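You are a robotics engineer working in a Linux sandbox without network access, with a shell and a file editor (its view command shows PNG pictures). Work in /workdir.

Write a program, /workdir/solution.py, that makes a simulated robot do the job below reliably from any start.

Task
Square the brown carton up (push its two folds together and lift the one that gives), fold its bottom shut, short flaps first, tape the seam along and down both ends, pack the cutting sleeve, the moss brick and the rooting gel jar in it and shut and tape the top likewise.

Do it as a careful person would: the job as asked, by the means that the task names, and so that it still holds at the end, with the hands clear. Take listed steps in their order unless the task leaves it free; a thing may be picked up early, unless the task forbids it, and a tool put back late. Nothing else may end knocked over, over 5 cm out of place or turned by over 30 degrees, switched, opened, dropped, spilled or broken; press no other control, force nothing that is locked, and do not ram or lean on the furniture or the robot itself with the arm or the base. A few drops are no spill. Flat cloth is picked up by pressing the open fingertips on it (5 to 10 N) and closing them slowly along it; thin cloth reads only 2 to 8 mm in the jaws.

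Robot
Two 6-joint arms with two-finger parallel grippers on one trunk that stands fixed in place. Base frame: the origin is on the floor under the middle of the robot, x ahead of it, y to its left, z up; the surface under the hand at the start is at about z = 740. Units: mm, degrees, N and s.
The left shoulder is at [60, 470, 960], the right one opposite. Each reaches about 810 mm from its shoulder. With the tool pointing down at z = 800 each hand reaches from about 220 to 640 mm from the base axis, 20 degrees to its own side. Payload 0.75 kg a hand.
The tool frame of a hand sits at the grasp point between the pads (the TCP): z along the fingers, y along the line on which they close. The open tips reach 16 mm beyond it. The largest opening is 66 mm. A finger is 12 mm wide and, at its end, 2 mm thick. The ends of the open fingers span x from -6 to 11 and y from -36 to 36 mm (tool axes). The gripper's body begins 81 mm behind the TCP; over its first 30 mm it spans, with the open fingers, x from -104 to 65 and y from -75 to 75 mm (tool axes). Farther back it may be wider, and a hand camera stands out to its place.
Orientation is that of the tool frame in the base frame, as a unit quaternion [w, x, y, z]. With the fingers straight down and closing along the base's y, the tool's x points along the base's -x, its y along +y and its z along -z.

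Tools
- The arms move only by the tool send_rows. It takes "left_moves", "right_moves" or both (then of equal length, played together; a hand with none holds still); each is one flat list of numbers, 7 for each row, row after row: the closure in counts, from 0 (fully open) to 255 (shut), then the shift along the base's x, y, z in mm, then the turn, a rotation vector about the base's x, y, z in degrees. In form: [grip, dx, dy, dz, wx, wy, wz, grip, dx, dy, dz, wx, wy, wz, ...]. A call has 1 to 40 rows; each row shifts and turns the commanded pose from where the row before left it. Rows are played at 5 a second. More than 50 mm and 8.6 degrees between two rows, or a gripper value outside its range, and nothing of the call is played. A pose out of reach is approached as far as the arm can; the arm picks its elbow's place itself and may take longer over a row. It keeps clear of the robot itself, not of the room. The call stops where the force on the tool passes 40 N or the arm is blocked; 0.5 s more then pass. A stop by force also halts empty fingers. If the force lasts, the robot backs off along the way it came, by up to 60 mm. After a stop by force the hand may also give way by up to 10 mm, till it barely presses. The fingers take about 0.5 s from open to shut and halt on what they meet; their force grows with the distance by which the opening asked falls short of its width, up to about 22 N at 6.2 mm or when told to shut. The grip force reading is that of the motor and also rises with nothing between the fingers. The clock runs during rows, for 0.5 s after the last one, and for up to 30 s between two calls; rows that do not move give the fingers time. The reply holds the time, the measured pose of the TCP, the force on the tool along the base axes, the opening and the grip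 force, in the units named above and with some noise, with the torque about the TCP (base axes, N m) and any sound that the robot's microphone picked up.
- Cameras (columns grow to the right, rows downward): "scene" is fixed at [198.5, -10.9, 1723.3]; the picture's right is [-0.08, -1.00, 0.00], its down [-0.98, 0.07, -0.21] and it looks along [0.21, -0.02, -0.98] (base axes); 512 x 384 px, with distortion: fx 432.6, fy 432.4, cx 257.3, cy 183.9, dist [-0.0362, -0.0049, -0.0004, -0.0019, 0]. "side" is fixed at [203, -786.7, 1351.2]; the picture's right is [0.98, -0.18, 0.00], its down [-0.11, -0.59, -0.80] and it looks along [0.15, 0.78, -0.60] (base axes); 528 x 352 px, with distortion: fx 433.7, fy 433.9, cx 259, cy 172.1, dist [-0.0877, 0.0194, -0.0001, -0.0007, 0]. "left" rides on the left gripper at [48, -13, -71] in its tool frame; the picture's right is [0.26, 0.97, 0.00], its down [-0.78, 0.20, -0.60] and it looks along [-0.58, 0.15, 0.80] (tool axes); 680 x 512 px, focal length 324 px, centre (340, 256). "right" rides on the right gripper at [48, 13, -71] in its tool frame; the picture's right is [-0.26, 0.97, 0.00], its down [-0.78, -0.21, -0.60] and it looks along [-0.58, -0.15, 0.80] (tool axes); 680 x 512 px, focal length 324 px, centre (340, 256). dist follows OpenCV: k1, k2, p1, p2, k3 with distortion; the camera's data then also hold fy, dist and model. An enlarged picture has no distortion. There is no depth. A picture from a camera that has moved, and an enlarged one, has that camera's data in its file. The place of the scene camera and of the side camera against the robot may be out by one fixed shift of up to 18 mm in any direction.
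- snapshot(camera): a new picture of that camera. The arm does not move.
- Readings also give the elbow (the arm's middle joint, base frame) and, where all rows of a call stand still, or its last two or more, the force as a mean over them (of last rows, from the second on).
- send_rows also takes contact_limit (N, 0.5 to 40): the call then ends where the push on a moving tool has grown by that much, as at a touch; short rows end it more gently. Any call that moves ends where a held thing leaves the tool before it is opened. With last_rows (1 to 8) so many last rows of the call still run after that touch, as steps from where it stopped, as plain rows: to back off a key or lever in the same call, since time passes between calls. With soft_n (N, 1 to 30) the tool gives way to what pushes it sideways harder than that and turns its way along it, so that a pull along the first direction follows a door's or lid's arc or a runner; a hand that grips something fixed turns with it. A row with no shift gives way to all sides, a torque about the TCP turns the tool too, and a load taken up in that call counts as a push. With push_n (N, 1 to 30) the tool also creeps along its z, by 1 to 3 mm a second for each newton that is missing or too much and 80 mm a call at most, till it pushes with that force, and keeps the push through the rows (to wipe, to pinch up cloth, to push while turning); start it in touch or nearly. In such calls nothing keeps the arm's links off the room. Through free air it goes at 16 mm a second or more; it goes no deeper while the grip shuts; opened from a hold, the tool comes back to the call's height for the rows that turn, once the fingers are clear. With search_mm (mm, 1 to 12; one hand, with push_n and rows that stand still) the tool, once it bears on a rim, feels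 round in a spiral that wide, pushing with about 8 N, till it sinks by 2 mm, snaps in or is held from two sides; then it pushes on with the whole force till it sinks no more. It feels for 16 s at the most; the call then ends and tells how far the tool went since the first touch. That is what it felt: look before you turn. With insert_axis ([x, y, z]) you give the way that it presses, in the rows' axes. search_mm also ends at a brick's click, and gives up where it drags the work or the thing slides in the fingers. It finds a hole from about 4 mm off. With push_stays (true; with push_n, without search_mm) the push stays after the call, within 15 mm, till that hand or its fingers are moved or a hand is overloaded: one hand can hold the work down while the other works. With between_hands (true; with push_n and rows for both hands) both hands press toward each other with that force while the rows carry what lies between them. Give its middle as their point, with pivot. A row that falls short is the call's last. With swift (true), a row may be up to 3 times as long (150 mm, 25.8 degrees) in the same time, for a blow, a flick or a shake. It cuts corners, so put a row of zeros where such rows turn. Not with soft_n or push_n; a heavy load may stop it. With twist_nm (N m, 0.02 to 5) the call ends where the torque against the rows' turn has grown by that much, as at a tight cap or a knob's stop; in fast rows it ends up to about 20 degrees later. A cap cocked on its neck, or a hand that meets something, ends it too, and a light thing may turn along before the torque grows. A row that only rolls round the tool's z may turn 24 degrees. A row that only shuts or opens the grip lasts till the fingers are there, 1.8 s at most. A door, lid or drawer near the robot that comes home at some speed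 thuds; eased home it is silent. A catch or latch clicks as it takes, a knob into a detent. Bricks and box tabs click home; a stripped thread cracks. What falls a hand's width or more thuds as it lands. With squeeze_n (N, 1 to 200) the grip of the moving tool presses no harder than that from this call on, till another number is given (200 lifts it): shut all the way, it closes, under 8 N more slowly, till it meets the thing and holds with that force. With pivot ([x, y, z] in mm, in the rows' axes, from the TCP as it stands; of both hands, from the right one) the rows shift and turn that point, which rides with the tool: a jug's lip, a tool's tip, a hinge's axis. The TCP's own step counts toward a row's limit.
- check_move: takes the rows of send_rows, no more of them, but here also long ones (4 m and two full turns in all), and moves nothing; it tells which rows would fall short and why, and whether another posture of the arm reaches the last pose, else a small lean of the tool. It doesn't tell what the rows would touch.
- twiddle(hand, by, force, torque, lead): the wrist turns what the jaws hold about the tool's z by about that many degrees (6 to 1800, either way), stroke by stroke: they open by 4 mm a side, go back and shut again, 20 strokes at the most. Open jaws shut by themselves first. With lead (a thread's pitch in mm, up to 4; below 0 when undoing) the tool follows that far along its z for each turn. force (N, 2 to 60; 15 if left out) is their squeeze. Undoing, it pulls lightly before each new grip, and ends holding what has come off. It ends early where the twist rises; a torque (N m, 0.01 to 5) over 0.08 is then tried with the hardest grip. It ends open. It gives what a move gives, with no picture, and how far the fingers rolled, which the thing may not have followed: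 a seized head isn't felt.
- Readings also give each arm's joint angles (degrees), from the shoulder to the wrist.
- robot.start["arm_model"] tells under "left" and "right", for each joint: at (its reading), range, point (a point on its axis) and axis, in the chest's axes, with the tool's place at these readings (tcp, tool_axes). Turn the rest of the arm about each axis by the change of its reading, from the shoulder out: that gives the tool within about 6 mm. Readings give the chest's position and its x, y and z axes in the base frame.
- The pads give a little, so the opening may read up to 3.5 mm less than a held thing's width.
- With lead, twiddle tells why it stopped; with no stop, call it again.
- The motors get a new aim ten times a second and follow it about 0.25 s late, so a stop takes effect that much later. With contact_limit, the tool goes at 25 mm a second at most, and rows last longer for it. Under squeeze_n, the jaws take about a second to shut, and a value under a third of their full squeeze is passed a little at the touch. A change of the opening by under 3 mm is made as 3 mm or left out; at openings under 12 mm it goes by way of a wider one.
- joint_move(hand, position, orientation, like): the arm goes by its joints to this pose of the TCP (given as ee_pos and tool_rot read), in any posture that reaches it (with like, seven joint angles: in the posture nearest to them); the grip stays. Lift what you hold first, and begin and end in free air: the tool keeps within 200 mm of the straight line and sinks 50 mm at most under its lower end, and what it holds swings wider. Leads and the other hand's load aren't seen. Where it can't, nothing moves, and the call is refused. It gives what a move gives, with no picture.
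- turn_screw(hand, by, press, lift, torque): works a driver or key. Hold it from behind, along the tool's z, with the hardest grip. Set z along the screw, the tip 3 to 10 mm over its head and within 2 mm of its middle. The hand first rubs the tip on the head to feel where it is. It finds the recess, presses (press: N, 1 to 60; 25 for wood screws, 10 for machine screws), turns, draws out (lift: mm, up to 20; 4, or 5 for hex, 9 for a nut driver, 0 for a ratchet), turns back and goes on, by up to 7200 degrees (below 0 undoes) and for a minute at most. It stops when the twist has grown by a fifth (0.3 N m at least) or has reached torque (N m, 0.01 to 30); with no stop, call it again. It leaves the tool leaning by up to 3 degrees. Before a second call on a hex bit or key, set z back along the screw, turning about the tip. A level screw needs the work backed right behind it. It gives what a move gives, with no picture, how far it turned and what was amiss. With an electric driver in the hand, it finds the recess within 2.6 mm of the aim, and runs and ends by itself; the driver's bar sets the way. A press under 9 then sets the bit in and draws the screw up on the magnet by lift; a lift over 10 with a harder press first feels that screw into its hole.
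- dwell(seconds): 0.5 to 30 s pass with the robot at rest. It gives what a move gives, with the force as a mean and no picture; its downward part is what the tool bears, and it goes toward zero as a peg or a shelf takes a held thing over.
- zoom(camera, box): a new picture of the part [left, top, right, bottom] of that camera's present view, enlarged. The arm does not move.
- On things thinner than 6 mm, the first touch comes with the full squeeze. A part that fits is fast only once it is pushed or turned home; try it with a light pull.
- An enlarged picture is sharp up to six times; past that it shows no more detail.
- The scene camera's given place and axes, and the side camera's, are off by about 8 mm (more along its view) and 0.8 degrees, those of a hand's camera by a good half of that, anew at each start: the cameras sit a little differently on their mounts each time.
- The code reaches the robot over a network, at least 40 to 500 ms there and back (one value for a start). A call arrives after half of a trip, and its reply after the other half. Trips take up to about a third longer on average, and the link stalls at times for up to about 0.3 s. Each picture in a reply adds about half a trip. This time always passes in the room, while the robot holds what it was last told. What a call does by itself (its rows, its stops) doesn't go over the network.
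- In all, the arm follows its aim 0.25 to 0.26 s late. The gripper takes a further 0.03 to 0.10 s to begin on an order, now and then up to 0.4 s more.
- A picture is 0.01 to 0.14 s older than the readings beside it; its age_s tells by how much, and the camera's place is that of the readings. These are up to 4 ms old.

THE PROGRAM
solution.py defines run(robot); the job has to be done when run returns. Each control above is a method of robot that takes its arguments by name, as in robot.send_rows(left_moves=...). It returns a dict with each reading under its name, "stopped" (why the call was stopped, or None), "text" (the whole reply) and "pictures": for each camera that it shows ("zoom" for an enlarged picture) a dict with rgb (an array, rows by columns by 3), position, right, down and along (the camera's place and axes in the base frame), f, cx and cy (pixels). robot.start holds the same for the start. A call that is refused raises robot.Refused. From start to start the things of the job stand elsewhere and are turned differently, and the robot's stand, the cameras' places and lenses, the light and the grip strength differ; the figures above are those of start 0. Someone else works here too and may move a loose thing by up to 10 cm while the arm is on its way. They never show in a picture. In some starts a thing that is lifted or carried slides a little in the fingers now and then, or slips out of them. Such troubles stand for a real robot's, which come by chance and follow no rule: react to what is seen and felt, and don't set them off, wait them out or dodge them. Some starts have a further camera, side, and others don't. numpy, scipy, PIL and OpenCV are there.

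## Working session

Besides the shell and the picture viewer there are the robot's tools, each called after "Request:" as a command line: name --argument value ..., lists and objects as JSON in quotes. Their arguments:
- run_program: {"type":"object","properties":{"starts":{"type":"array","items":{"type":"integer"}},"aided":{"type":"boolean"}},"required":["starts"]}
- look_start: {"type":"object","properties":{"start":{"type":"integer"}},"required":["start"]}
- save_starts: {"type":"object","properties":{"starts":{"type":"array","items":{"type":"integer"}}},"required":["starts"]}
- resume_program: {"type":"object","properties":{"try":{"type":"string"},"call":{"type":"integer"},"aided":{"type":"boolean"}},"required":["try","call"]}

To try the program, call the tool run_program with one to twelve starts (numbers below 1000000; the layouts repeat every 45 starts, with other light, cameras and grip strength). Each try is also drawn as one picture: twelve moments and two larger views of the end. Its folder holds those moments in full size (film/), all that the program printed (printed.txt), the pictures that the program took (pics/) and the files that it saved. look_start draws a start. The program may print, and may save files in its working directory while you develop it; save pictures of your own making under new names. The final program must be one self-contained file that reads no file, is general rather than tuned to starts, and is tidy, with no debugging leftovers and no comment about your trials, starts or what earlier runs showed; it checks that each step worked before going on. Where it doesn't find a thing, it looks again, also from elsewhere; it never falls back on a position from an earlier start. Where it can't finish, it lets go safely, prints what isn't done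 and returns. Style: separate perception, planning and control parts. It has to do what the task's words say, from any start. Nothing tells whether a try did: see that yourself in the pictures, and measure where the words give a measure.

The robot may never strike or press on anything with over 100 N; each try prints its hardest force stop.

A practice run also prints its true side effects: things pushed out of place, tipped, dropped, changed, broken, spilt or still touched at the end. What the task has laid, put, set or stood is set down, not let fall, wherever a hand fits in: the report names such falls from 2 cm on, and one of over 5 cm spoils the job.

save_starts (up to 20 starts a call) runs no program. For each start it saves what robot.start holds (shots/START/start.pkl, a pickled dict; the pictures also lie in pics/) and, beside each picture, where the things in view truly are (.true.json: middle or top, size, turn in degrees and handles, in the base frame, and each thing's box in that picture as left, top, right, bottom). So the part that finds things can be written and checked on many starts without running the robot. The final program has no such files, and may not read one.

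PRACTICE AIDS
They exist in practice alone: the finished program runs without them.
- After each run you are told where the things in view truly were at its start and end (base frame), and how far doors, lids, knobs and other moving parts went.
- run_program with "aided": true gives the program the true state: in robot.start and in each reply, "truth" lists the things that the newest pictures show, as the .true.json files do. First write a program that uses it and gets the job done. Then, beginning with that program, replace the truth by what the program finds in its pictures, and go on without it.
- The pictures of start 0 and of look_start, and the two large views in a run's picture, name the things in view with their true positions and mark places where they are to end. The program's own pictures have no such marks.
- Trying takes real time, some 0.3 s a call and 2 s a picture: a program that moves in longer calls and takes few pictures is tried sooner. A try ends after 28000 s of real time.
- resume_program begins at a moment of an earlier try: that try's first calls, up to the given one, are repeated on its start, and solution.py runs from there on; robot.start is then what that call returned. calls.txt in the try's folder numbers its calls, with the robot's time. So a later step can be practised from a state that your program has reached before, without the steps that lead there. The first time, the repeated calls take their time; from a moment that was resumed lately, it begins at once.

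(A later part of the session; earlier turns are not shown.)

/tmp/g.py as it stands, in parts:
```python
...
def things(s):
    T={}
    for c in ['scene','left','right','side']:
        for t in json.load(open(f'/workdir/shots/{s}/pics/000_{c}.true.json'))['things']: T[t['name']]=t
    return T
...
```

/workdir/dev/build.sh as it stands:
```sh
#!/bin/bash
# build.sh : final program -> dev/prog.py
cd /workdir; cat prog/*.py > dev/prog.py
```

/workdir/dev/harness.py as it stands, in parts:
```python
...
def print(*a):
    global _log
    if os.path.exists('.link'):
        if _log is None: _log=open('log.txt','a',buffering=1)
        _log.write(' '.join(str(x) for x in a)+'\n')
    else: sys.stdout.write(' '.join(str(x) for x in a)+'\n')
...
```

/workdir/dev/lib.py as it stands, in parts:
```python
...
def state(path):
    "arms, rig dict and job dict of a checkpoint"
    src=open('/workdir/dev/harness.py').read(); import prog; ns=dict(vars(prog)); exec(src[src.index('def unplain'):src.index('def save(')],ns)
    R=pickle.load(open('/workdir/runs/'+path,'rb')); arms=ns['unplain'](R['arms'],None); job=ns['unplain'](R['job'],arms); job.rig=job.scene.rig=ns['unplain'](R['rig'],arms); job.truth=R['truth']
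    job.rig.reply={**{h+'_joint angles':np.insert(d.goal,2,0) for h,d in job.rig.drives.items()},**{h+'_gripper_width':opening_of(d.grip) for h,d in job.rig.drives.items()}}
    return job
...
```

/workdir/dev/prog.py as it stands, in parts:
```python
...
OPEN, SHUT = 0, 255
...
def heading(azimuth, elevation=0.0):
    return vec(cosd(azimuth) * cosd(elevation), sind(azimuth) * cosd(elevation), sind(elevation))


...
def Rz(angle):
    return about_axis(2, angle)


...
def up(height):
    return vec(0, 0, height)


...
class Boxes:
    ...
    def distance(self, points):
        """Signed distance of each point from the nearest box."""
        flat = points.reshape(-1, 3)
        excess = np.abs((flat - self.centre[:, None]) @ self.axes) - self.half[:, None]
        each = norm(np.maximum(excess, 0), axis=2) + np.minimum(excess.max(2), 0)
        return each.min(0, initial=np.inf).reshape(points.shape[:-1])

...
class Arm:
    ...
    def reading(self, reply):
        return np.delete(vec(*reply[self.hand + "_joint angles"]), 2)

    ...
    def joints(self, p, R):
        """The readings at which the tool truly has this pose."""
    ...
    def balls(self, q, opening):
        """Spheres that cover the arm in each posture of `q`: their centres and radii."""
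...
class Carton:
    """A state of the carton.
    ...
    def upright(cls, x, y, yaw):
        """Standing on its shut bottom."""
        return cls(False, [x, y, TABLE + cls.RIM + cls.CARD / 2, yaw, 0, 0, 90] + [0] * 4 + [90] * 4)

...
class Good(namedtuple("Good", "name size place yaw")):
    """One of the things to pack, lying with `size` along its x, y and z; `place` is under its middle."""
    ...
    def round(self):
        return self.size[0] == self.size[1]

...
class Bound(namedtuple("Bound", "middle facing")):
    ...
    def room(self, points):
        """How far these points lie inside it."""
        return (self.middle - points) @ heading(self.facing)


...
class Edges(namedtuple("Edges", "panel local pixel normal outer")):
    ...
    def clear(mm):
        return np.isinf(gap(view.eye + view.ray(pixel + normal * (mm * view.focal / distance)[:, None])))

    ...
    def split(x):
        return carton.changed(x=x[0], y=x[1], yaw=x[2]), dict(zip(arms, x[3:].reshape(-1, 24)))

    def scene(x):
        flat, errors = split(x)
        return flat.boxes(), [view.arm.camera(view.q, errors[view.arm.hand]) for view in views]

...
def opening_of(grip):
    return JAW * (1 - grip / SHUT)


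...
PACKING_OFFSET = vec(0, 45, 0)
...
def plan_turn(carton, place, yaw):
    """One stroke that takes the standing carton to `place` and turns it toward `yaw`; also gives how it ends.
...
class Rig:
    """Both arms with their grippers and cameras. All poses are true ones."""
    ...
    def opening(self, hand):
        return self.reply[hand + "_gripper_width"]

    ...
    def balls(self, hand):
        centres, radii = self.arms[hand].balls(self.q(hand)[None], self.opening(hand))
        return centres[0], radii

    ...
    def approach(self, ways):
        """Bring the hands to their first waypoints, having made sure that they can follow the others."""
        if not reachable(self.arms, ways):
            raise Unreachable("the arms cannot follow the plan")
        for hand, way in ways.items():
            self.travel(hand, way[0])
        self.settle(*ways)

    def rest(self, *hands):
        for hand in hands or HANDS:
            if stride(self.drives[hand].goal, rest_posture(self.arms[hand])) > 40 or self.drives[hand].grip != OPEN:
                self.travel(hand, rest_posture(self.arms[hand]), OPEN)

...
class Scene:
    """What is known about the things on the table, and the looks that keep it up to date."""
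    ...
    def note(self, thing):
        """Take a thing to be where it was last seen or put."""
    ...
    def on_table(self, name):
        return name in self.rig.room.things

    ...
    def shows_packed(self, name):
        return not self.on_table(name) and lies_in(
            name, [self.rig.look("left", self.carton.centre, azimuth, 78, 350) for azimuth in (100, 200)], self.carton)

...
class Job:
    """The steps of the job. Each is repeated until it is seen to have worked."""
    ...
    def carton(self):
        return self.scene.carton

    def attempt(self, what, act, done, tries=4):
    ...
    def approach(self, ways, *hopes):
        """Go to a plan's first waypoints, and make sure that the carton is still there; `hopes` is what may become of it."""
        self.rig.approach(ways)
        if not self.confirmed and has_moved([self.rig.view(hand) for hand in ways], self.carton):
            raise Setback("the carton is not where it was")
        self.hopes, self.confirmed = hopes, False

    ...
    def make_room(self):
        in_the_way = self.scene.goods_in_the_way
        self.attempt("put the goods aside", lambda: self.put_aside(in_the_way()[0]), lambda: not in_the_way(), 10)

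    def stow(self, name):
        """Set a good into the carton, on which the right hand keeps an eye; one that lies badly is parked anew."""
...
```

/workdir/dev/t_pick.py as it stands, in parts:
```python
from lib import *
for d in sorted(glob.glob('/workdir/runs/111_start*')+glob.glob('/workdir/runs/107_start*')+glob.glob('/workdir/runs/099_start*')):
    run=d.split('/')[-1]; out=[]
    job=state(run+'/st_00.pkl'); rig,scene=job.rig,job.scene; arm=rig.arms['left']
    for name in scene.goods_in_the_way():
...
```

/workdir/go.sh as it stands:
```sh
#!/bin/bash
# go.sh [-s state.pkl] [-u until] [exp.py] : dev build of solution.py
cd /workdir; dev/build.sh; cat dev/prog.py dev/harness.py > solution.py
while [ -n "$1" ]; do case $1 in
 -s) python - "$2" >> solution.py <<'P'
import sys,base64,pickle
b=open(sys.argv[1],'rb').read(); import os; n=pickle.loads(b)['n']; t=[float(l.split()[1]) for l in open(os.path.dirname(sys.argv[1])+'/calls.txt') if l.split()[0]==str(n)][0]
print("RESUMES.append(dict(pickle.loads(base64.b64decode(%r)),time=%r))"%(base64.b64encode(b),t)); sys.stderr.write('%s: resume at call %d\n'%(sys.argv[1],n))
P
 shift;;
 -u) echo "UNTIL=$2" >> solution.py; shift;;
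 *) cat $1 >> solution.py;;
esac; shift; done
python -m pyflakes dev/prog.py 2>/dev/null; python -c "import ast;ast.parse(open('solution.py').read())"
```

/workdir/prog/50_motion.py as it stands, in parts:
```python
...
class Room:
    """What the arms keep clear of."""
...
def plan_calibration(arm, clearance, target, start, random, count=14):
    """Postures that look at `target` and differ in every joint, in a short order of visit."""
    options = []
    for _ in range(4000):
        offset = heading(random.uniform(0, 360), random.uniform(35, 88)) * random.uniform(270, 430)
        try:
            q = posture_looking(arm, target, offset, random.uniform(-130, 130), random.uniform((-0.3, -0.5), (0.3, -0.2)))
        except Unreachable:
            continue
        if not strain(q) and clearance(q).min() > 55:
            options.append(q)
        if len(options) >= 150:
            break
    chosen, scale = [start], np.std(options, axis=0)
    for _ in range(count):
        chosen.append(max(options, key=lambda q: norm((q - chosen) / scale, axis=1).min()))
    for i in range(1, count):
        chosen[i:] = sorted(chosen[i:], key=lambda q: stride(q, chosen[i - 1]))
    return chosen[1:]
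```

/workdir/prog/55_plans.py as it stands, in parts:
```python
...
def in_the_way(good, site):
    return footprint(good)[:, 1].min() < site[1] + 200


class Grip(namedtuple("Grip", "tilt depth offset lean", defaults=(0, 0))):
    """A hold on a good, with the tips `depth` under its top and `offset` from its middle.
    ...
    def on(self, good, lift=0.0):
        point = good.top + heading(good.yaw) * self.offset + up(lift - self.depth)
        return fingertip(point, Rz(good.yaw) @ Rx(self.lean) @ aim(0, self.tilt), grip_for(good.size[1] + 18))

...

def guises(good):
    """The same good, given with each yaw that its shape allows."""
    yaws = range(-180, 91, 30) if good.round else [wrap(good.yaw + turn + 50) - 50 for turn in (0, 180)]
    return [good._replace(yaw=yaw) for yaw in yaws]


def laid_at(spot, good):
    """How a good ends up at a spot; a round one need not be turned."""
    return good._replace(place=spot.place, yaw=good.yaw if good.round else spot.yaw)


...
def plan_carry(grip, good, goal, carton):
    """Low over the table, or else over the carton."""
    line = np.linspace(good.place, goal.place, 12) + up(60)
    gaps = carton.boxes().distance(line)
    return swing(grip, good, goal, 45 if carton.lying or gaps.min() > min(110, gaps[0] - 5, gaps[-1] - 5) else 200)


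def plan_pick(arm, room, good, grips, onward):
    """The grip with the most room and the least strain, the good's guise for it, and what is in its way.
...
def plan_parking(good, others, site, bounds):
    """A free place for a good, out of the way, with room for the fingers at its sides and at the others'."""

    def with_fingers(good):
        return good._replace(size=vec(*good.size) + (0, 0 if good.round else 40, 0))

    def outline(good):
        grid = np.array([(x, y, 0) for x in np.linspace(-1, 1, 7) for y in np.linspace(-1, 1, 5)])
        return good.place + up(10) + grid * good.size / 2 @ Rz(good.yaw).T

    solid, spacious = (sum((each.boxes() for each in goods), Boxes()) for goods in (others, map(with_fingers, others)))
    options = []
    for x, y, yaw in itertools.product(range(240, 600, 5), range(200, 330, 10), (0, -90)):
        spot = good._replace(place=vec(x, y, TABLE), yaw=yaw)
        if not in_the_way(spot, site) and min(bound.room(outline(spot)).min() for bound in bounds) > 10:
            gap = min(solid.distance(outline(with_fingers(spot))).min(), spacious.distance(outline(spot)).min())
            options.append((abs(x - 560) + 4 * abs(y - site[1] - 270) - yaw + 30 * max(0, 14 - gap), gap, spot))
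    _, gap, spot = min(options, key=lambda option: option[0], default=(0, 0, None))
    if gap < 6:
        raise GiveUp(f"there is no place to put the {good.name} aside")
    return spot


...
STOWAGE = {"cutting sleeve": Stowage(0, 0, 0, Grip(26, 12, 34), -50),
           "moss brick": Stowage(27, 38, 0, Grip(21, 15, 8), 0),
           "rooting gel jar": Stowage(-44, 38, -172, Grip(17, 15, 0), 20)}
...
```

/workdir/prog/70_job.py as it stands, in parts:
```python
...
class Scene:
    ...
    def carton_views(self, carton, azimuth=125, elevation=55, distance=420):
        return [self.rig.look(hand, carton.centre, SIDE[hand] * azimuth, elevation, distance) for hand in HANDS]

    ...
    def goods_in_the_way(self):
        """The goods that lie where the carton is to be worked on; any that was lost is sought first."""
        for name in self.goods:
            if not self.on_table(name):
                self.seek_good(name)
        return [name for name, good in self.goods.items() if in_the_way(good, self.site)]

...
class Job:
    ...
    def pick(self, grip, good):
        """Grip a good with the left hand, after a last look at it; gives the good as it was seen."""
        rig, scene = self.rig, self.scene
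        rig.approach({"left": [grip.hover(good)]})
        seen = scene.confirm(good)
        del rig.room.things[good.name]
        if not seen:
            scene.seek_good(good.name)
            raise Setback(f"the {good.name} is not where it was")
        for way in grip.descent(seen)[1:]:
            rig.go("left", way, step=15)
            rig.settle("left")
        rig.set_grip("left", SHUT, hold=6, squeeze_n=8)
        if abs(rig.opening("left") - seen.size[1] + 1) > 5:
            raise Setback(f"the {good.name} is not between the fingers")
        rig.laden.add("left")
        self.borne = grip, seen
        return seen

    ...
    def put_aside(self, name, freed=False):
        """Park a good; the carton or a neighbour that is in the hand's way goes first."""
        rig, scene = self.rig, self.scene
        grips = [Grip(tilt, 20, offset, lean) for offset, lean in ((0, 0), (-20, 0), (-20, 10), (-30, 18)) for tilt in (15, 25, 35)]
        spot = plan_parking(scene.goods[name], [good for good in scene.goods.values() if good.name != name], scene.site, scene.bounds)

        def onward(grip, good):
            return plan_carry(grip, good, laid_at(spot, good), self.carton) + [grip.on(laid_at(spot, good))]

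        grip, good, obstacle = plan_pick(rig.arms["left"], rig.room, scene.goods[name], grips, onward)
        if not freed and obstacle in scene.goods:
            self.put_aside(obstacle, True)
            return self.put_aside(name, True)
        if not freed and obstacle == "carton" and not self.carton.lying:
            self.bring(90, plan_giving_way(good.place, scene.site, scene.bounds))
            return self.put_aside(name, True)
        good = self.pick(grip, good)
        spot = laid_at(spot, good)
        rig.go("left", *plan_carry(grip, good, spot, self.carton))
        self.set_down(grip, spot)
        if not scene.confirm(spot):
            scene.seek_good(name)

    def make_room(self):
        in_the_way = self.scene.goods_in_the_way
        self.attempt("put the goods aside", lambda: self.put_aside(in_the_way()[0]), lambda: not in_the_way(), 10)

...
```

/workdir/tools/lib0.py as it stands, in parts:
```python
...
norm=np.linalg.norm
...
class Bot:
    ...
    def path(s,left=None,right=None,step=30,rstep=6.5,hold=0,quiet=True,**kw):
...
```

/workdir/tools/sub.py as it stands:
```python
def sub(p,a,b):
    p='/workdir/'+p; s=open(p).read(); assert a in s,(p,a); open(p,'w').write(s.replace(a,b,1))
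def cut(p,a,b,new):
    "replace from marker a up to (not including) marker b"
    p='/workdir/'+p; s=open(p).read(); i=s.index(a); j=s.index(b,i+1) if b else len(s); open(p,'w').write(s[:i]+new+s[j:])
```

```bash
cd /workdir && cat > dev/t_mc.py <<'E'
"planning only: goods displaced at random; reports dead ends and modelled collisions"
from lib import *
import prog,sys
rng=np.random.default_rng(int(sys.argv[1])); N=int(sys.argv[2]); LOG=[]; S={}
def play(self,tracks,hold=0,**o):
    for h,t in tracks.items():
        t=np.array(t)
        if h=='left' and not S.get('inside'):
            for k,b in self.room.things.items():
                if k in('table','gun','clutter'): continue
                c,r=self.arms[h].balls(t[:,:6],opening_of(t[-1,6]) if t[-1,6]<250 else 45); g=(b.distance(c)-r).min()
                if g<(-6 if k in Good.SIZES else 0) and k!=S.get('name'): LOG.append(f'HIT {k.split()[-1]} {g:.0f}')
        self.drives[h].goal=t[-1,:6]; self.drives[h].grip=t[-1,6]; self.reply[h+'_joint angles']=np.insert(t[-1,:6],2,0)
        self.reply[h+'_gripper_width']=S['w'] if t[-1,6]==SHUT else opening_of(t[-1,6])
Rig.play=play; Rig.settle=lambda *a:None; Rig.view=lambda *a,**k:None; prog.has_moved=lambda *a:False
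def confirm(self,good): S['w']=good.size[1]-1; S['name']=good.name; return self.note(good)
Scene.confirm=confirm; Scene.seek_good=lambda self,n:self.note(self.goods[n]); Job.observe=lambda s:s.carton
def bring(self,yaw,place=None,about=False):
    if norm((self.carton.place-place)[:2])>18:
        ways,goal=plan_turn(self.carton,place,yaw); self.rig.approach(ways); LOG.append('bring'); self.scene.note(goal); self.rig.rest()
Job.bring=bring
pa=Job.put_aside
def put(self,n,f=False): LOG.append('aside '+n.split()[-1]); return pa(self,n,f)
Job.put_aside=put
Scene.shows_packed=lambda self,n:not self.on_table(n)
go=Rig.go
def go2(self,h,*w,**o):
    S['inside']=o.get('step') in(8,) or (o.get('step')==15 and len(w)>3); return go(self,h,*w,**o)
Rig.go=go2
prog.print=lambda *a:LOG.append(str(a[0])[:90])
runs=sorted(glob.glob('/workdir/runs/111_start*')+glob.glob('/workdir/runs/107_start*')); runs=[r for r in runs if os.path.exists(r+'/st_05.pkl')]
bad=0
for i in range(N):
    run=rng.choice(runs).split('/')[-1]; phase=rng.integers(2); job=state(run+('/st_05.pkl' if phase else '/st_00.pkl')); scene=job.scene; LOG.clear(); S.update(w=40,name=None)
    k=rng.integers(3); names=list(Good.SIZES); name=names[k]
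    if phase:
        scene.note(Carton.upright(*(scene.site+PACKING_OFFSET)[:2],90))
        for n in names[:k]: del scene.goods[n],job.rig.room.things[n]
    for _ in range(200):
        g=scene.goods[name]; g=g._replace(place=g.place+heading(rng.uniform(0,360))*rng.uniform(40,100),yaw=g.yaw+rng.uniform(-15,15))
        pts=g.place+up(5)+np.array([(x,y,0) for x in np.linspace(-1,1,9) for y in np.linspace(-1,1,5)])*g.size/2@Rz(g.yaw).T
        if min(b.distance(pts).min() for n,b in job.rig.room.things.items() if n not in('table',name,'clutter'))>8 and min(b.room(pts).min() for b in scene.bounds)>5: break
    scene.note(g); t0=time.time()
    try:
        if phase:
            for n in names[k:]:
                job.attempt('pack',lambda:job.stow(n),lambda:scene.shows_packed(n),8); del scene.goods[n]
        else: job.make_room()
    except (GiveUp,Setback) as e: LOG.append('GIVEUP '+str(e))
    if any(w in ' '.join(LOG) for w in('HIT','GIVE','Trying')):
        bad+=1; print(run,phase,name.split()[-1],g.place[:2].round(),round(g.yaw),'foot',scene.bounds[2].middle[0],'left',scene.bounds[1].middle[1],[x for j,x in enumerate(LOG) if x not in LOG[:j]][:8],flush=True)
print('bad',bad,'of',N)
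E
cd dev && (timeout 550 python t_mc.py 1 70 > /tmp/a1.txt 2>&1 & timeout 550 python t_mc.py 2 70 > /tmp/a2.txt 2>&1; wait); cat /tmp/a1.txt /tmp/a2.txt | cut -c1-260
```

```text
111_start17 1 sleeve [542. 173.] 14 foot 678.0 left 344.0 ['aside sleeve', 'bring', 'Trying to put the goods aside: no free way for the right arm.', 'Trying to pack: no free way for the left arm.', 'HIT carton -21', 'HIT carton -18']
111_start14 0 sleeve [618.  58.] 81 foot 666.0 left 342.0 ['aside sleeve', 'Trying to put the goods aside: the cutting sleeve lies out of reach.', 'GIVEUP could not put the goods aside']
111_start17 1 jar [322. 195.] 27 foot 678.0 left 344.0 ['aside jar', 'HIT back -7', 'HIT back -5']
107_start47 1 sleeve [498. 191.] 1 foot 688.0 left 440.0 ['aside sleeve', 'HIT carton -9']
111_start16 1 sleeve [519. 179.] -10 foot 642.0 left 386.0 ['aside sleeve', 'bring', 'Trying to put the goods aside: no free way for the right arm.', 'Trying to pack: no free way for the left arm.', 'HIT carton -21', 'HIT carton -19']
107_start48 1 sleeve [465. 175.] 2 foot 680.0 left 292.0 ['aside sleeve', 'HIT carton -6']
111_start18 0 sleeve [622.   5.] 93 foot 724.0 left 338.0 ['aside sleeve', 'Trying to put the goods aside: the cutting sleeve lies out of reach.', 'GIVEUP could not put the goods aside']
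111_start14 1 sleeve [546. 202.] 10 foot 666.0 left 342.0 ['aside sleeve', 'bring', 'Trying to put the goods aside: no free way for the right arm.', 'Trying to pack: no free way for the left arm.', 'HIT carton -21', 'HIT carton -19']
bad 8 of 70
107_start48 1 sleeve [511. 191.] 12 foot 680.0 left 292.0 ['aside sleeve', 'bring', 'Trying to put the goods aside: no free way for the right arm.', 'Trying to pack: no free way for the left arm.', 'HIT carton -21', 'HIT carton -19']
107_start48 1 sleeve [500. 182.] -14 foot 680.0 left 292.0 ['aside sleeve', 'bring', 'Trying to put the goods aside: no free way for the right arm.', 'Trying to pack: no free way for the left arm.', 'HIT carton -21', 'HIT carton -19']
111_start18 1 brick [477. 182.] -13 foot 724.0 left 338.0 ['aside brick', 'bring', 'Trying to put the goods aside: no free way for the right arm.', 'Trying to pack: no free way for the left arm.', 'HIT carton -21', 'HIT carton -19']
111_start18 1 sleeve [583. 170.] 8 foot 724.0 left 338.0 ['aside sleeve', 'HIT carton -8']
107_start48 0 sleeve [595. -17.] 98 foot 680.0 left 292.0 ['aside sleeve', 'Trying to put the goods aside: the cutting sleeve lies out of reach.', 'GIVEUP could not put the goods aside']
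111_start17 1 sleeve [530. 149.] 8 foot 678.0 left 344.0 ['aside sleeve', 'bring', 'Trying to put the goods aside: no free way for the right arm.', 'Trying to pack: no free way for the left arm.', 'HIT carton -21', 'HIT carton -18']
bad 6 of 70
```

```bash
cd /workdir && PYTHONPATH=tools python - <<'E'
from sub import *
J='prog/70_job.py'; P='prog/55_plans.py'; M='prog/50_motion.py'
sub(P,'''    options = []
    for x, y, yaw in itertools.product(range(240, 600, 5)''','''    options, wanted = [], 560 - 105 * list(Good.SIZES).index(good.name)
    for x, y, yaw in itertools.product(range(240, 600, 5)''')
sub(P,"abs(x - 560) + 4","abs(x - wanted) + 4")
sub(P,'''def guises(good):''','''def grips_on(good):
    """The plainest grips first; the later ones reach farther."""
    end = good.size[0] / 2 - 20
    return [Grip(tilt, 20, -min(offset, end), lean) for offset, lean in ((0, 0), (20, 0), (20, 10), (30, 18), (48, 18), (48, 27))
            for tilt in (15, 25, 35, 45)]


def guises(good):''')
sub(J,'''        grips = [Grip(tilt, 20, offset, lean) for offset, lean in ((0, 0), (-20, 0), (-20, 10), (-30, 18)) for tilt in (15, 25, 35)]
''','')
sub(J,"rig.room, scene.goods[name], grips, onward)","rig.room, scene.goods[name], grips_on(scene.goods[name]), onward)")
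sub(J,'''if not freed and obstacle == "carton" and not self.carton.lying:''','''if not freed and not self.carton.lying and (obstacle == "carton" or in_the_way(good, scene.site)):''')
sub(J,'''        in_the_way = self.scene.goods_in_the_way
        self.attempt("put the goods aside", lambda: self.put_aside(in_the_way()[0]), lambda: not in_the_way(), 10)''','''        misplaced = self.scene.goods_in_the_way
        self.attempt("put the goods aside", lambda: self.put_aside(misplaced()[0]), lambda: not misplaced(), 10)''')
sub('dev/t_mc.py',"LOG.append('bring'); self.scene.note(goal); self.rig.rest()","LOG.append('bring'); self.scene.note(goal)\n        for h,w in ways.items(): q=self.rig.arms[h].joints(w[-1].p,w[-1].R); self.rig.drives[h].goal=q; self.rig.reply[h+'_joint angles']=np.insert(q,2,0)\n        self.scene.carton_views(goal)")
E
dev/build.sh; cd dev && (timeout 570 python t_mc.py 1 70 > /tmp/a1.txt 2>&1 & timeout 570 python t_mc.py 2 70 > /tmp/a2.txt 2>&1; wait); cat /tmp/a1.txt /tmp/a2.txt | cut -c1-260
```

```text
bad 0 of 70
bad 0 of 70
```

```bash
cd /workdir && PYTHONPATH=tools python - <<'E'
from sub import *
sub('prog/70_job.py','- seen.size[1] + 1) > 5:','- seen.size[1] + 1) > 5 + grip.lean / 3:')
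E
dev/build.sh; cat > dev/t_pick.py <<'E'
from lib import *
import collections
C=collections.Counter()
for d in sorted(glob.glob('/workdir/runs/111_start*')+glob.glob('/workdir/runs/107_start*')+glob.glob('/workdir/runs/099_start*')):
    run=d.split('/')[-1]; out=[]
    job=state(run+'/st_00.pkl'); rig,scene=job.rig,job.scene; arm=rig.arms['left']
    for name in scene.goods_in_the_way():
        spot = plan_parking(scene.goods[name], [good for good in scene.goods.values() if good.name != name], scene.site, scene.bounds)
        grip,g,ob=plan_pick(arm,rig.room,scene.goods[name],grips_on(scene.goods[name]),lambda grip,good:plan_carry(grip, good, laid_at(spot, good), job.carton) + [grip.on(laid_at(spot, good))])
        if ob: out.append(f"aside {name.split()[-1]} {ob}")
        C[name.split()[-1],tuple(grip)]+=1
        if grip.lean or grip.tilt>35: out.append(f'{name} {g.place} {g.yaw} {grip}')
        scene.note(laid_at(spot,g))
    carton=scene.note(Carton.upright(*(scene.site+PACKING_OFFSET)[:2],90))
    for name,st in STOWAGE.items():
        grip,g,ob=plan_pick(arm,rig.room,scene.goods[name],[st.grip],lambda _,g:sum(st.ways(g,carton),[]))
        if ob: out.append(f"stow {name.split()[-1]} {g.place} {ob}")
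        del rig.room.things[name]
    if out: print(run,' | '.join(out))
print(sorted(C.items()))
E
cd dev && python t_pick.py
```

```text
099_start21 cutting sleeve [512.5  79.  740. ] -121.0 Grip(tilt=15, depth=20, offset=-20, lean=10)
099_start4 cutting sleeve [565.5   2.  740. ] -89.5 Grip(tilt=15, depth=20, offset=-30, lean=18)
099_start41 cutting sleeve [593.5  28.  740. ] -80.0 Grip(tilt=25, depth=20, offset=-20, lean=10)
107_start48 cutting sleeve [562.   15.5 740. ] -86.5 Grip(tilt=25, depth=20, offset=-20, lean=10)
111_start18 cutting sleeve [595.5  59.5 740. ] -93.0 Grip(tilt=15, depth=20, offset=-30, lean=18)
111_start20 cutting sleeve [515.  -11.5 740. ] -92.0 Grip(tilt=25, depth=20, offset=-20, lean=10)
[(('brick', (15, 20, -20, 0)), 3), (('brick', (15, 20, 0, 0)), 25), (('jar', (15, 20, 0, 0)), 26), (('sleeve', (15, 20, -30, 18)), 2), (('sleeve', (15, 20, -20, 10)), 1), (('sleeve', (15, 20, 0, 0)), 10), (('sleeve', (25, 20, -20, 0)), 1), (('sleeve', (25, 20, -20, 10)), 3), (('sleeve', (25, 20, 0, 0)), 10)]
```

```bash
cd /workdir && ./go.sh
```

```text
(no output)
```

Request:
run_program --starts '[24,25,27,29,30,31,32,34,35,36,37,38]' --aided true

```text
start 24: the program ran to its end; ended at 2434 s after 977 calls; force stops 0; side effects: none; picture: runs/113_start24/film.png
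truly, at the start (base frame, mm): brown carton middle [427.0, -92.0, 742.0], turned -94.0 degrees; cutting sleeve middle [564.0, 170.0, 759.0], turned -83.0 degrees; brown carton inside top [383.0, -88.0, 818.0], turned -94.0 degrees; moss brick middle [439.0, 140.0, 756.0], turned -87.0 degrees; rooting gel jar middle [366.0, 146.0, 760.0], turned -84.0 degrees; brown carton left bottom flap middle [345.0, -51.0, 748.0], turned to 0.0 degrees (shut 90.0, open 0.0); brown carton front bottom flap middle [339.0, -85.0, 742.0], turned to 0.0 degrees (shut 90.0, open 0.0); brown carton left wall middle [430.0, -56.0, 748.0], turned to 2.0 degrees (shut 90.0, open 0.0); brown carton back bottom flap middle [328.0, -235.0, 751.0], turned to 0.0 degrees (shut 90.0, open 0.0); brown carton back wall middle [417.0, -241.0, 751.0], turned to 178.0 degrees (shut 90.0, open 0.0); brown carton left top flap middle [514.0, -62.0, 748.0], turned to 0.0 degrees (shut 90.0, open 0.0); brown carton front top flap middle [516.0, -98.0, 742.0], turned to 0.0 degrees (shut 90.0, open 0.0); brown carton right wall middle [415.0, -276.0, 744.0], turned to 2.0 degrees (shut 90.0, open 0.0); brown carton back top flap middle [506.0, -247.0, 751.0], turned to 0.0 degrees (shut 90.0, open 0.0)
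truly, at the end (base frame, mm): brown carton middle [466.0, -44.0, 792.0], turned -91.0 degrees; cutting sleeve middle [391.0, -45.0, 763.0], turned -1.0 degrees; brown carton inside top [389.0, -43.0, 748.0], turned -91.0 degrees; moss brick middle [415.0, -44.0, 798.0], turned 0.0 degrees; rooting gel jar middle [344.0, -43.0, 802.0], turned -137.0 degrees; red tape gun middle [464.0, -523.0, 769.0], turned -20.0 degrees; brown carton right top flap middle [388.0, -117.0, 836.0], turned to 94.4 degrees (shut 90.0, open 0.0); brown carton right wall middle [387.0, -155.0, 792.0], turned to 89.3 degrees (shut 90.0, open 0.0)
truly, parts that move: brown carton left bottom flap turns from 90 (shut) to 0 (open) degrees: 0 at the start, 0 to 160.5 on the way, 91.8 at the end; brown carton front bottom flap turns from 90 (shut) to 0 (open) degrees: 0 at the start, -1.4 to 90.7 on the way, 90 at the end; brown carton left wall turns from 90 (shut) to 0 (open) degrees: 2 at the start, 2 to 135 on the way, 89.3 at the end; brown carton back bottom flap turns from 90 (shut) to 0 (open) degrees: 0 at the start, -1.4 to 90.7 on the way, 90 at the end; brown carton back wall turns from 90 (shut) to 0 (open) degrees: 178 at the start, 45 to 178 on the way, 90.7 at the end; brown carton left top flap turns from 90 (shut) to 0 (open) degrees: 0 at the start, 0 to 159 on the way, 94.2 at the end; brown carton front top flap turns from 90 (shut) to 0 (open) degrees: 0 at the start, -1.3 to 90.7 on the way, 90.5 at the end; brown carton right wall turns from 90 (shut) to 0 (open) degrees: 2 at the start, 2 to 135 on the way, 89.3 at the end

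start 25: the program ran to its end; ended at 2570 s after 994 calls; force stops 0; side effects: none; picture: runs/113_start25/film.png
truly, at the start (base frame, mm): brown carton middle [371.0, -78.0, 742.0], turned -89.0 degrees; cutting sleeve middle [502.0, 122.0, 759.0], turned -92.0 degrees; brown carton inside top [326.0, -79.0, 818.0], turned -89.0 degrees; moss brick middle [395.0, 124.0, 756.0], turned -88.0 degrees; rooting gel jar middle [317.0, 103.0, 760.0], turned -68.0 degrees; brown carton back wall middle [374.0, -228.0, 751.0], turned to 178.0 degrees (shut 90.0, open 0.0); brown carton back top flap middle [463.0, -226.0, 751.0], turned to 0.0 degrees (shut 90.0, open 0.0); brown carton back bottom flap middle [285.0, -230.0, 751.0], turned to 0.0 degrees (shut 90.0, open 0.0); brown carton left wall middle [370.0, -43.0, 748.0], turned to 2.0 degrees (shut 90.0, open 0.0); brown carton front top flap middle [460.0, -76.0, 742.0], turned to 0.0 degrees (shut 90.0, open 0.0); brown carton front bottom flap middle [282.0, -80.0, 742.0], turned to 0.0 degrees (shut 90.0, open 0.0); brown carton left top flap middle [455.0, -41.0, 748.0], turned to 0.0 degrees (shut 90.0, open 0.0); brown carton left bottom flap middle [285.0, -45.0, 748.0], turned to 0.0 degrees (shut 90.0, open 0.0); red tape gun middle [358.0, -555.0, 769.0], turned -6.0 degrees; carton leaflet middle [718.0, 86.0, 873.0], turned -96.0 degrees
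truly, at the end (base frame, mm): brown carton middle [318.0, -50.0, 792.0], turned 90.0 degrees; cutting sleeve middle [399.0, -48.0, 763.0], turned 0.0 degrees; brown carton inside top [394.0, -50.0, 748.0], turned 90.0 degrees; moss brick middle [419.0, -50.0, 798.0], turned -180.0 degrees; rooting gel jar middle [351.0, -51.0, 801.0], turned -121.0 degrees; red tape gun middle [362.0, -556.0, 769.0], turned -6.0 degrees; brown carton left top flap middle [395.0, -124.0, 835.0], turned to 96.8 degrees (shut 90.0, open 0.0); brown carton left wall middle [395.0, -162.0, 792.0], turned to 90.3 degrees (shut 90.0, open 0.0)
truly, parts that move: brown carton back wall turns from 90 (shut) to 0 (open) degrees: 178 at the start, 45 to 178 on the way, 89.7 at the end; brown carton back top flap turns from 90 (shut) to 0 (open) degrees: 0 at the start, -1 to 90.9 on the way, 90.7 at the end; brown carton back bottom flap turns from 90 (shut) to 0 (open) degrees: 0 at the start, -1.4 to 90.6 on the way, 90 at the end; brown carton left wall turns from 90 (shut) to 0 (open) degrees: 2 at the start, 2 to 135 on the way, 90.3 at the end; brown carton front top flap turns from 90 (shut) to 0 (open) degrees: 0 at the start, -0.7 to 90.8 on the way, 90.8 at the end; brown carton front bottom flap turns from 90 (shut) to 0 (open) degrees: 0 at the start, -1.5 to 90.6 on the way, 90 at the end; brown carton left top flap turns from 90 (shut) to 0 (open) degrees: 0 at the start, 0 to 163.1 on the way, 96.8 at the end; brown carton left bottom flap turns from 90 (shut) to 0 (open) degrees: 0 at the start, 0 to 161.3 on the way, 89.8 at the end

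start 27: the program ran to its end; ended at 2556 s after 931 calls; force stops 0; side effects: none; picture: runs/113_start27/film.png
truly, at the start (base frame, mm): brown carton middle [425.0, -45.0, 742.0], turned -71.0 degrees; cutting sleeve middle [564.0, 149.0, 759.0], turned -89.0 degrees; brown carton inside top [383.0, -59.0, 818.0], turned -71.0 degrees; moss brick middle [462.0, 177.0, 756.0], turned -97.0 degrees; rooting gel jar middle [377.0, 151.0, 760.0], turned -80.0 degrees; brown carton front bottom flap middle [341.0, -74.0, 742.0], turned to 0.0 degrees (shut 90.0, open 0.0); brown carton left bottom flap middle [334.0, -39.0, 748.0], turned to 0.0 degrees (shut 90.0, open 0.0); brown carton back bottom flap middle [390.0, -215.0, 751.0], turned to 0.0 degrees (shut 90.0, open 0.0); brown carton left wall middle [414.0, -12.0, 748.0], turned to 2.0 degrees (shut 90.0, open 0.0); brown carton back wall middle [474.0, -187.0, 751.0], turned to 178.0 degrees (shut 90.0, open 0.0); brown carton right bottom flap middle [405.0, -247.0, 744.0], turned to -0.0 degrees (shut 90.0, open 0.0); brown carton right wall middle [486.0, -220.0, 744.0], turned to 2.0 degrees (shut 90.0, open 0.0); brown carton left top flap middle [494.0, 16.0, 748.0], turned to 0.0 degrees (shut 90.0, open 0.0); brown carton front top flap middle [509.0, -16.0, 742.0], turned to 0.0 degrees (shut 90.0, open 0.0); brown carton back top flap middle [558.0, -158.0, 751.0], turned to 0.0 degrees (shut 90.0, open 0.0); brown carton right top flap middle [566.0, -192.0, 744.0], turned to -0.0 degrees (shut 90.0, open 0.0)
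truly, at the end (base frame, mm): brown carton middle [313.0, -47.0, 792.0], turned 91.0 degrees; cutting sleeve middle [393.0, -48.0, 763.0], turned 1.0 degrees; brown carton inside top [389.0, -45.0, 748.0], turned 91.0 degrees; moss brick middle [418.0, -46.0, 798.0], turned -179.0 degrees; rooting gel jar middle [344.0, -48.0, 801.0], turned -161.0 degrees; red tape gun middle [506.0, -491.0, 769.0], turned 2.0 degrees; brown carton left top flap middle [391.0, -119.0, 835.0], turned to 95.8 degrees (shut 90.0, open 0.0); brown carton left wall middle [392.0, -157.0, 792.0], turned to 90.3 degrees (shut 90.0, open 0.0)
truly, parts that move: brown carton front bottom flap turns from 90 (shut) to 0 (open) degrees: 0 at the start, -1.5 to 90.9 on the way, 90 at the end; brown carton left bottom flap turns from 90 (shut) to 0 (open) degrees: 0 at the start, 0 to 162.3 on the way, 92.8 at the end; brown carton back bottom flap turns from 90 (shut) to 0 (open) degrees: 0 at the start, -1.4 to 90.9 on the way, 90 at the end; brown carton left wall turns from 90 (shut) to 0 (open) degrees: 2 at the start, 2 to 135 on the way, 90.3 at the end; brown carton back wall turns from 90 (shut) to 0 (open) degrees: 178 at the start, 45 to 178 on the way, 89.7 at the end; brown carton right bottom flap turns from 90 (shut) to 0 (open) degrees: -0 at the start, -0 to 164 on the way, 94.7 at the end; brown carton right wall turns from 90 (shut) to 0 (open) degrees: 2 at the start, 2 to 135 on the way, 90.3 at the end; brown carton left top flap turns from 90 (shut) to 0 (open) degrees: 0 at the start, 0 to 160 on the way, 95.8 at the end

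start 29: the program ran to its end; ended at 1968 s after 831 calls; force stops 0; side effects: none; picture: runs/113_start29/film.png
truly, at the start (base frame, mm): brown carton middle [405.0, -139.0, 742.0], turned -87.0 degrees; cutting sleeve middle [563.0, 121.0, 759.0], turned -99.0 degrees; brown carton inside top [360.0, -142.0, 818.0], turned -87.0 degrees; moss brick middle [475.0, 184.0, 756.0], turned -90.0 degrees; rooting gel jar middle [374.0, 173.0, 760.0], turned -80.0 degrees; brown carton back wall middle [414.0, -289.0, 751.0], turned to 178.0 degrees (shut 90.0, open 0.0); brown carton back bottom flap middle [325.0, -294.0, 751.0], turned to 0.0 degrees (shut 90.0, open 0.0); brown carton front bottom flap middle [316.0, -144.0, 742.0], turned to 0.0 degrees (shut 90.0, open 0.0); brown carton left bottom flap middle [318.0, -109.0, 748.0], turned to 0.0 degrees (shut 90.0, open 0.0); brown carton left wall middle [403.0, -104.0, 748.0], turned to 2.0 degrees (shut 90.0, open 0.0); brown carton back top flap middle [502.0, -284.0, 751.0], turned to 0.0 degrees (shut 90.0, open 0.0); brown carton front top flap middle [494.0, -134.0, 742.0], turned to 0.0 degrees (shut 90.0, open 0.0); brown carton left top flap middle [488.0, -99.0, 748.0], turned to 0.0 degrees (shut 90.0, open 0.0); red tape gun middle [456.0, -508.0, 769.0], turned -12.0 degrees; carton leaflet middle [784.0, 47.0, 873.0], turned -95.0 degrees
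truly, at the end (base frame, mm): brown carton middle [321.0, -44.0, 792.0], turned 91.0 degrees; cutting sleeve middle [401.0, -46.0, 763.0], turned 1.0 degrees; brown carton inside top [397.0, -43.0, 748.0], turned 91.0 degrees; moss brick middle [425.0, -46.0, 798.0], turned -179.0 degrees; rooting gel jar middle [355.0, -45.0, 802.0], turned -130.0 degrees; red tape gun middle [461.0, -511.0, 769.0], turned -11.0 degrees; brown carton left top flap middle [398.0, -117.0, 835.0], turned to 96.4 degrees (shut 90.0, open 0.0); brown carton left wall middle [399.0, -155.0, 792.0], turned to 89.8 degrees (shut 90.0, open 0.0)
truly, parts that move: brown carton back wall turns from 90 (shut) to 0 (open) degrees: 178 at the start, 45 to 178 on the way, 90.2 at the end; brown carton back bottom flap turns from 90 (shut) to 0 (open) degrees: 0 at the start, -1.5 to 90.8 on the way, 90.1 at the end; brown carton front bottom flap turns from 90 (shut) to 0 (open) degrees: 0 at the start, -1.5 to 90.8 on the way, 90.1 at the end; brown carton left bottom flap turns from 90 (shut) to 0 (open) degrees: 0 at the start, 0 to 161.6 on the way, 89.9 at the end; brown carton left wall turns from 90 (shut) to 0 (open) degrees: 2 at the start, 2 to 135 on the way, 89.8 at the end; brown carton back top flap turns from 90 (shut) to 0 (open) degrees: 0 at the start, -0.7 to 90.8 on the way, 90.7 at the end; brown carton front top flap turns from 90 (shut) to 0 (open) degrees: 0 at the start, -0.8 to 90.7 on the way, 90.7 at the end; brown carton left top flap turns from 90 (shut) to 0 (open) degrees: 0 at the start, 0 to 161.9 on the way, 96.4 at the end

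start 30: the program ran to its end; ended at 2060 s after 896 calls; force stops 0; side effects: none; picture: runs/113_start30/film.png
truly, at the start (base frame, mm): brown carton middle [478.0, -24.0, 742.0], turned -96.0 degrees; cutting sleeve middle [566.0, 240.0, 759.0], turned -80.0 degrees; brown carton inside top [433.0, -19.0, 818.0], turned -96.0 degrees; moss brick middle [478.0, 228.0, 756.0], turned -93.0 degrees; rooting gel jar middle [378.0, 228.0, 760.0], turned -96.0 degrees; brown carton front bottom flap middle [389.0, -15.0, 742.0], turned to 0.0 degrees (shut 90.0, open 0.0); brown carton back bottom flap middle [374.0, -164.0, 751.0], turned to 0.0 degrees (shut 90.0, open 0.0); brown carton left bottom flap middle [397.0, 20.0, 748.0], turned to 0.0 degrees (shut 90.0, open 0.0); brown carton right bottom flap middle [375.0, -199.0, 744.0], turned to -0.0 degrees (shut 90.0, open 0.0); brown carton left wall middle [481.0, 11.0, 748.0], turned to 2.0 degrees (shut 90.0, open 0.0); brown carton back wall middle [463.0, -173.0, 751.0], turned to 178.0 degrees (shut 90.0, open 0.0); brown carton right wall middle [459.0, -208.0, 744.0], turned to 2.0 degrees (shut 90.0, open 0.0); carton leaflet middle [766.0, 143.0, 873.0], turned -96.0 degrees; brown carton left top flap middle [566.0, 3.0, 748.0], turned to 0.0 degrees (shut 90.0, open 0.0); brown carton front top flap middle [566.0, -33.0, 742.0], turned to 0.0 degrees (shut 90.0, open 0.0); brown carton back top flap middle [551.0, -182.0, 751.0], turned to 0.0 degrees (shut 90.0, open 0.0)
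truly, at the end (base frame, mm): brown carton middle [466.0, -41.0, 792.0], turned -88.0 degrees; cutting sleeve middle [392.0, -47.0, 763.0], turned 1.0 degrees; brown carton inside top [390.0, -43.0, 748.0], turned -88.0 degrees; moss brick middle [412.0, -41.0, 798.0], turned -178.0 degrees; rooting gel jar middle [345.0, -43.0, 802.0], turned -176.0 degrees; red tape gun middle [504.0, -472.0, 769.0], turned -7.0 degrees; brown carton right top flap middle [392.0, -116.0, 834.0], turned to 98.2 degrees (shut 90.0, open 0.0); brown carton right wall middle [393.0, -154.0, 792.0], turned to 90.7 degrees (shut 90.0, open 0.0)
truly, parts that move: brown carton front bottom flap turns from 90 (shut) to 0 (open) degrees: 0 at the start, -1.5 to 90.8 on the way, 90.1 at the end; brown carton back bottom flap turns from 90 (shut) to 0 (open) degrees: 0 at the start, -1.5 to 90.9 on the way, 90.1 at the end; brown carton left bottom flap turns from 90 (shut) to 0 (open) degrees: 0 at the start, 0 to 161.7 on the way, 92.2 at the end; brown carton right bottom flap turns from 90 (shut) to 0 (open) degrees: -0 at the start, -0 to 165.4 on the way, 94.4 at the end; brown carton left wall turns from 90 (shut) to 0 (open) degrees: 2 at the start, 2 to 135 on the way, 90.7 at the end; brown carton back wall turns from 90 (shut) to 0 (open) degrees: 178 at the start, 45 to 178 on the way, 89.3 at the end; brown carton right wall turns from 90 (shut) to 0 (open) degrees: 2 at the start, 2 to 135 on the way, 90.7 at the end; brown carton left top flap turns from 90 (shut) to 0 (open) degrees: 0 at the start, 0 to 161.8 on the way, 97.9 at the end

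start 31: the program ran to its end; ended at 2292 s after 849 calls; force stops 0; side effects: none; picture: runs/113_start31/film.png
truly, at the start (base frame, mm): brown carton middle [353.0, -138.0, 742.0], turned -102.0 degrees; cutting sleeve middle [510.0, 122.0, 759.0], turned -73.0 degrees; brown carton inside top [309.0, -129.0, 818.0], turned -102.0 degrees; moss brick middle [414.0, 91.0, 756.0], turned -100.0 degrees; rooting gel jar middle [329.0, 131.0, 760.0], turned -91.0 degrees; brown carton back wall middle [322.0, -285.0, 751.0], turned to 178.0 degrees (shut 90.0, open 0.0); brown carton back top flap middle [408.0, -303.0, 751.0], turned to 0.0 degrees (shut 90.0, open 0.0); brown carton left wall middle [360.0, -104.0, 748.0], turned to 2.0 degrees (shut 90.0, open 0.0); brown carton front top flap middle [440.0, -157.0, 742.0], turned to 0.0 degrees (shut 90.0, open 0.0); brown carton left top flap middle [443.0, -122.0, 748.0], turned to 0.0 degrees (shut 90.0, open 0.0); brown carton right wall middle [314.0, -319.0, 744.0], turned to 2.0 degrees (shut 90.0, open 0.0); brown carton back bottom flap middle [235.0, -266.0, 751.0], turned to 0.0 degrees (shut 90.0, open 0.0); brown carton right top flap middle [397.0, -337.0, 744.0], turned to -0.0 degrees (shut 90.0, open 0.0); brown carton front bottom flap middle [266.0, -120.0, 742.0], turned to 0.0 degrees (shut 90.0, open 0.0); brown carton left bottom flap middle [277.0, -86.0, 748.0], turned to 0.0 degrees (shut 90.0, open 0.0); brown carton right bottom flap middle [231.0, -302.0, 744.0], turned to -0.0 degrees (shut 90.0, open 0.0)
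truly, at the end (base frame, mm): brown carton middle [474.0, -39.0, 792.0], turned -89.0 degrees; cutting sleeve middle [401.0, -41.0, 763.0], turned 1.0 degrees; brown carton inside top [397.0, -41.0, 748.0], turned -89.0 degrees; moss brick middle [423.0, -41.0, 798.0], turned -178.0 degrees; rooting gel jar middle [352.0, -41.0, 801.0], turned -141.0 degrees; red tape gun middle [445.0, -538.0, 769.0], turned -1.0 degrees; brown carton right top flap middle [399.0, -114.0, 835.0], turned to 96.8 degrees (shut 90.0, open 0.0); brown carton right wall middle [400.0, -152.0, 792.0], turned to 90.6 degrees (shut 90.0, open 0.0)
truly, parts that move: brown carton back wall turns from 90 (shut) to 0 (open) degrees: 178 at the start, 45 to 178 on the way, 89.4 at the end; brown carton back top flap turns from 90 (shut) to 0 (open) degrees: 0 at the start, -0.7 to 90.6 on the way, 90.6 at the end; brown carton left wall turns from 90 (shut) to 0 (open) degrees: 2 at the start, 2 to 135 on the way, 90.6 at the end; brown carton front top flap turns from 90 (shut) to 0 (open) degrees: 0 at the start, -0.9 to 90.7 on the way, 90.7 at the end; brown carton left top flap turns from 90 (shut) to 0 (open) degrees: 0 at the start, 0 to 163.3 on the way, 95.5 at the end; brown carton right wall turns from 90 (shut) to 0 (open) degrees: 2 at the start, 2 to 135 on the way, 90.6 at the end; brown carton back bottom flap turns from 90 (shut) to 0 (open) degrees: 0 at the start, -1.4 to 90.7 on the way, 90 at the end; brown carton right top flap turns from 90 (shut) to 0 (open) degrees: -0 at the start, -0 to 161 on the way, 96.8 at the end

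start 32: the program ran to its end; ended at 1981 s after 867 calls; force stops 0; side effects: none; picture: runs/113_start32/film.png
truly, at the start (base frame, mm): brown carton middle [394.0, -153.0, 742.0], turned -103.0 degrees; cutting sleeve middle [508.0, 99.0, 759.0], turned -90.0 degrees; brown carton inside top [350.0, -144.0, 818.0], turned -103.0 degrees; moss brick middle [393.0, 84.0, 756.0], turned -104.0 degrees; rooting gel jar middle [311.0, 129.0, 760.0], turned -94.0 degrees; brown carton back wall middle [361.0, -300.0, 751.0], turned to 178.0 degrees (shut 90.0, open 0.0); brown carton back bottom flap middle [274.0, -280.0, 751.0], turned to 0.0 degrees (shut 90.0, open 0.0); brown carton left wall middle [401.0, -119.0, 748.0], turned to 2.0 degrees (shut 90.0, open 0.0); brown carton front bottom flap middle [307.0, -134.0, 742.0], turned to 0.0 degrees (shut 90.0, open 0.0); brown carton left bottom flap middle [319.0, -100.0, 748.0], turned to 0.0 degrees (shut 90.0, open 0.0); brown carton back top flap middle [447.0, -319.0, 751.0], turned to 0.0 degrees (shut 90.0, open 0.0); brown carton front top flap middle [480.0, -173.0, 742.0], turned to 0.0 degrees (shut 90.0, open 0.0); brown carton left top flap middle [484.0, -138.0, 748.0], turned to 0.0 degrees (shut 90.0, open 0.0); carton leaflet middle [682.0, 130.0, 873.0], turned -80.0 degrees
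truly, at the end (base frame, mm): brown carton middle [461.0, -39.0, 792.0], turned -90.0 degrees; cutting sleeve middle [386.0, -39.0, 763.0], turned 1.0 degrees; brown carton inside top [384.0, -39.0, 748.0], turned -90.0 degrees; moss brick middle [412.0, -40.0, 798.0], turned -178.0 degrees; red tape gun middle [449.0, -591.0, 769.0], turned -2.0 degrees; brown carton right top flap middle [384.0, -112.0, 836.0], turned to 95.1 degrees (shut 90.0, open 0.0); brown carton right wall middle [384.0, -150.0, 792.0], turned to 90.1 degrees (shut 90.0, open 0.0)
truly, parts that move: brown carton back wall turns from 90 (shut) to 0 (open) degrees: 178 at the start, 45 to 178 on the way, 89.9 at the end; brown carton back bottom flap turns from 90 (shut) to 0 (open) degrees: 0 at the start, -1.4 to 90.7 on the way, 90 at the end; brown carton left wall turns from 90 (shut) to 0 (open) degrees: 2 at the start, 2 to 135 on the way, 90.1 at the end; brown carton front bottom flap turns from 90 (shut) to 0 (open) degrees: 0 at the start, -1.4 to 90.7 on the way, 90 at the end; brown carton left bottom flap turns from 90 (shut) to 0 (open) degrees: 0 at the start, 0 to 163.2 on the way, 91.5 at the end; brown carton back top flap turns from 90 (shut) to 0 (open) degrees: 0 at the start, -1.4 to 90.7 on the way, 90.6 at the end; brown carton front top flap turns from 90 (shut) to 0 (open) degrees: 0 at the start, -1.1 to 90.8 on the way, 90.6 at the end; brown carton left top flap turns from 90 (shut) to 0 (open) degrees: 0 at the start, 0 to 160 on the way, 94.9 at the end

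start 34: the program ran to its end; ended at 2734 s after 1067 calls; force stops 0; side effects: none; picture: runs/113_start34/film.png
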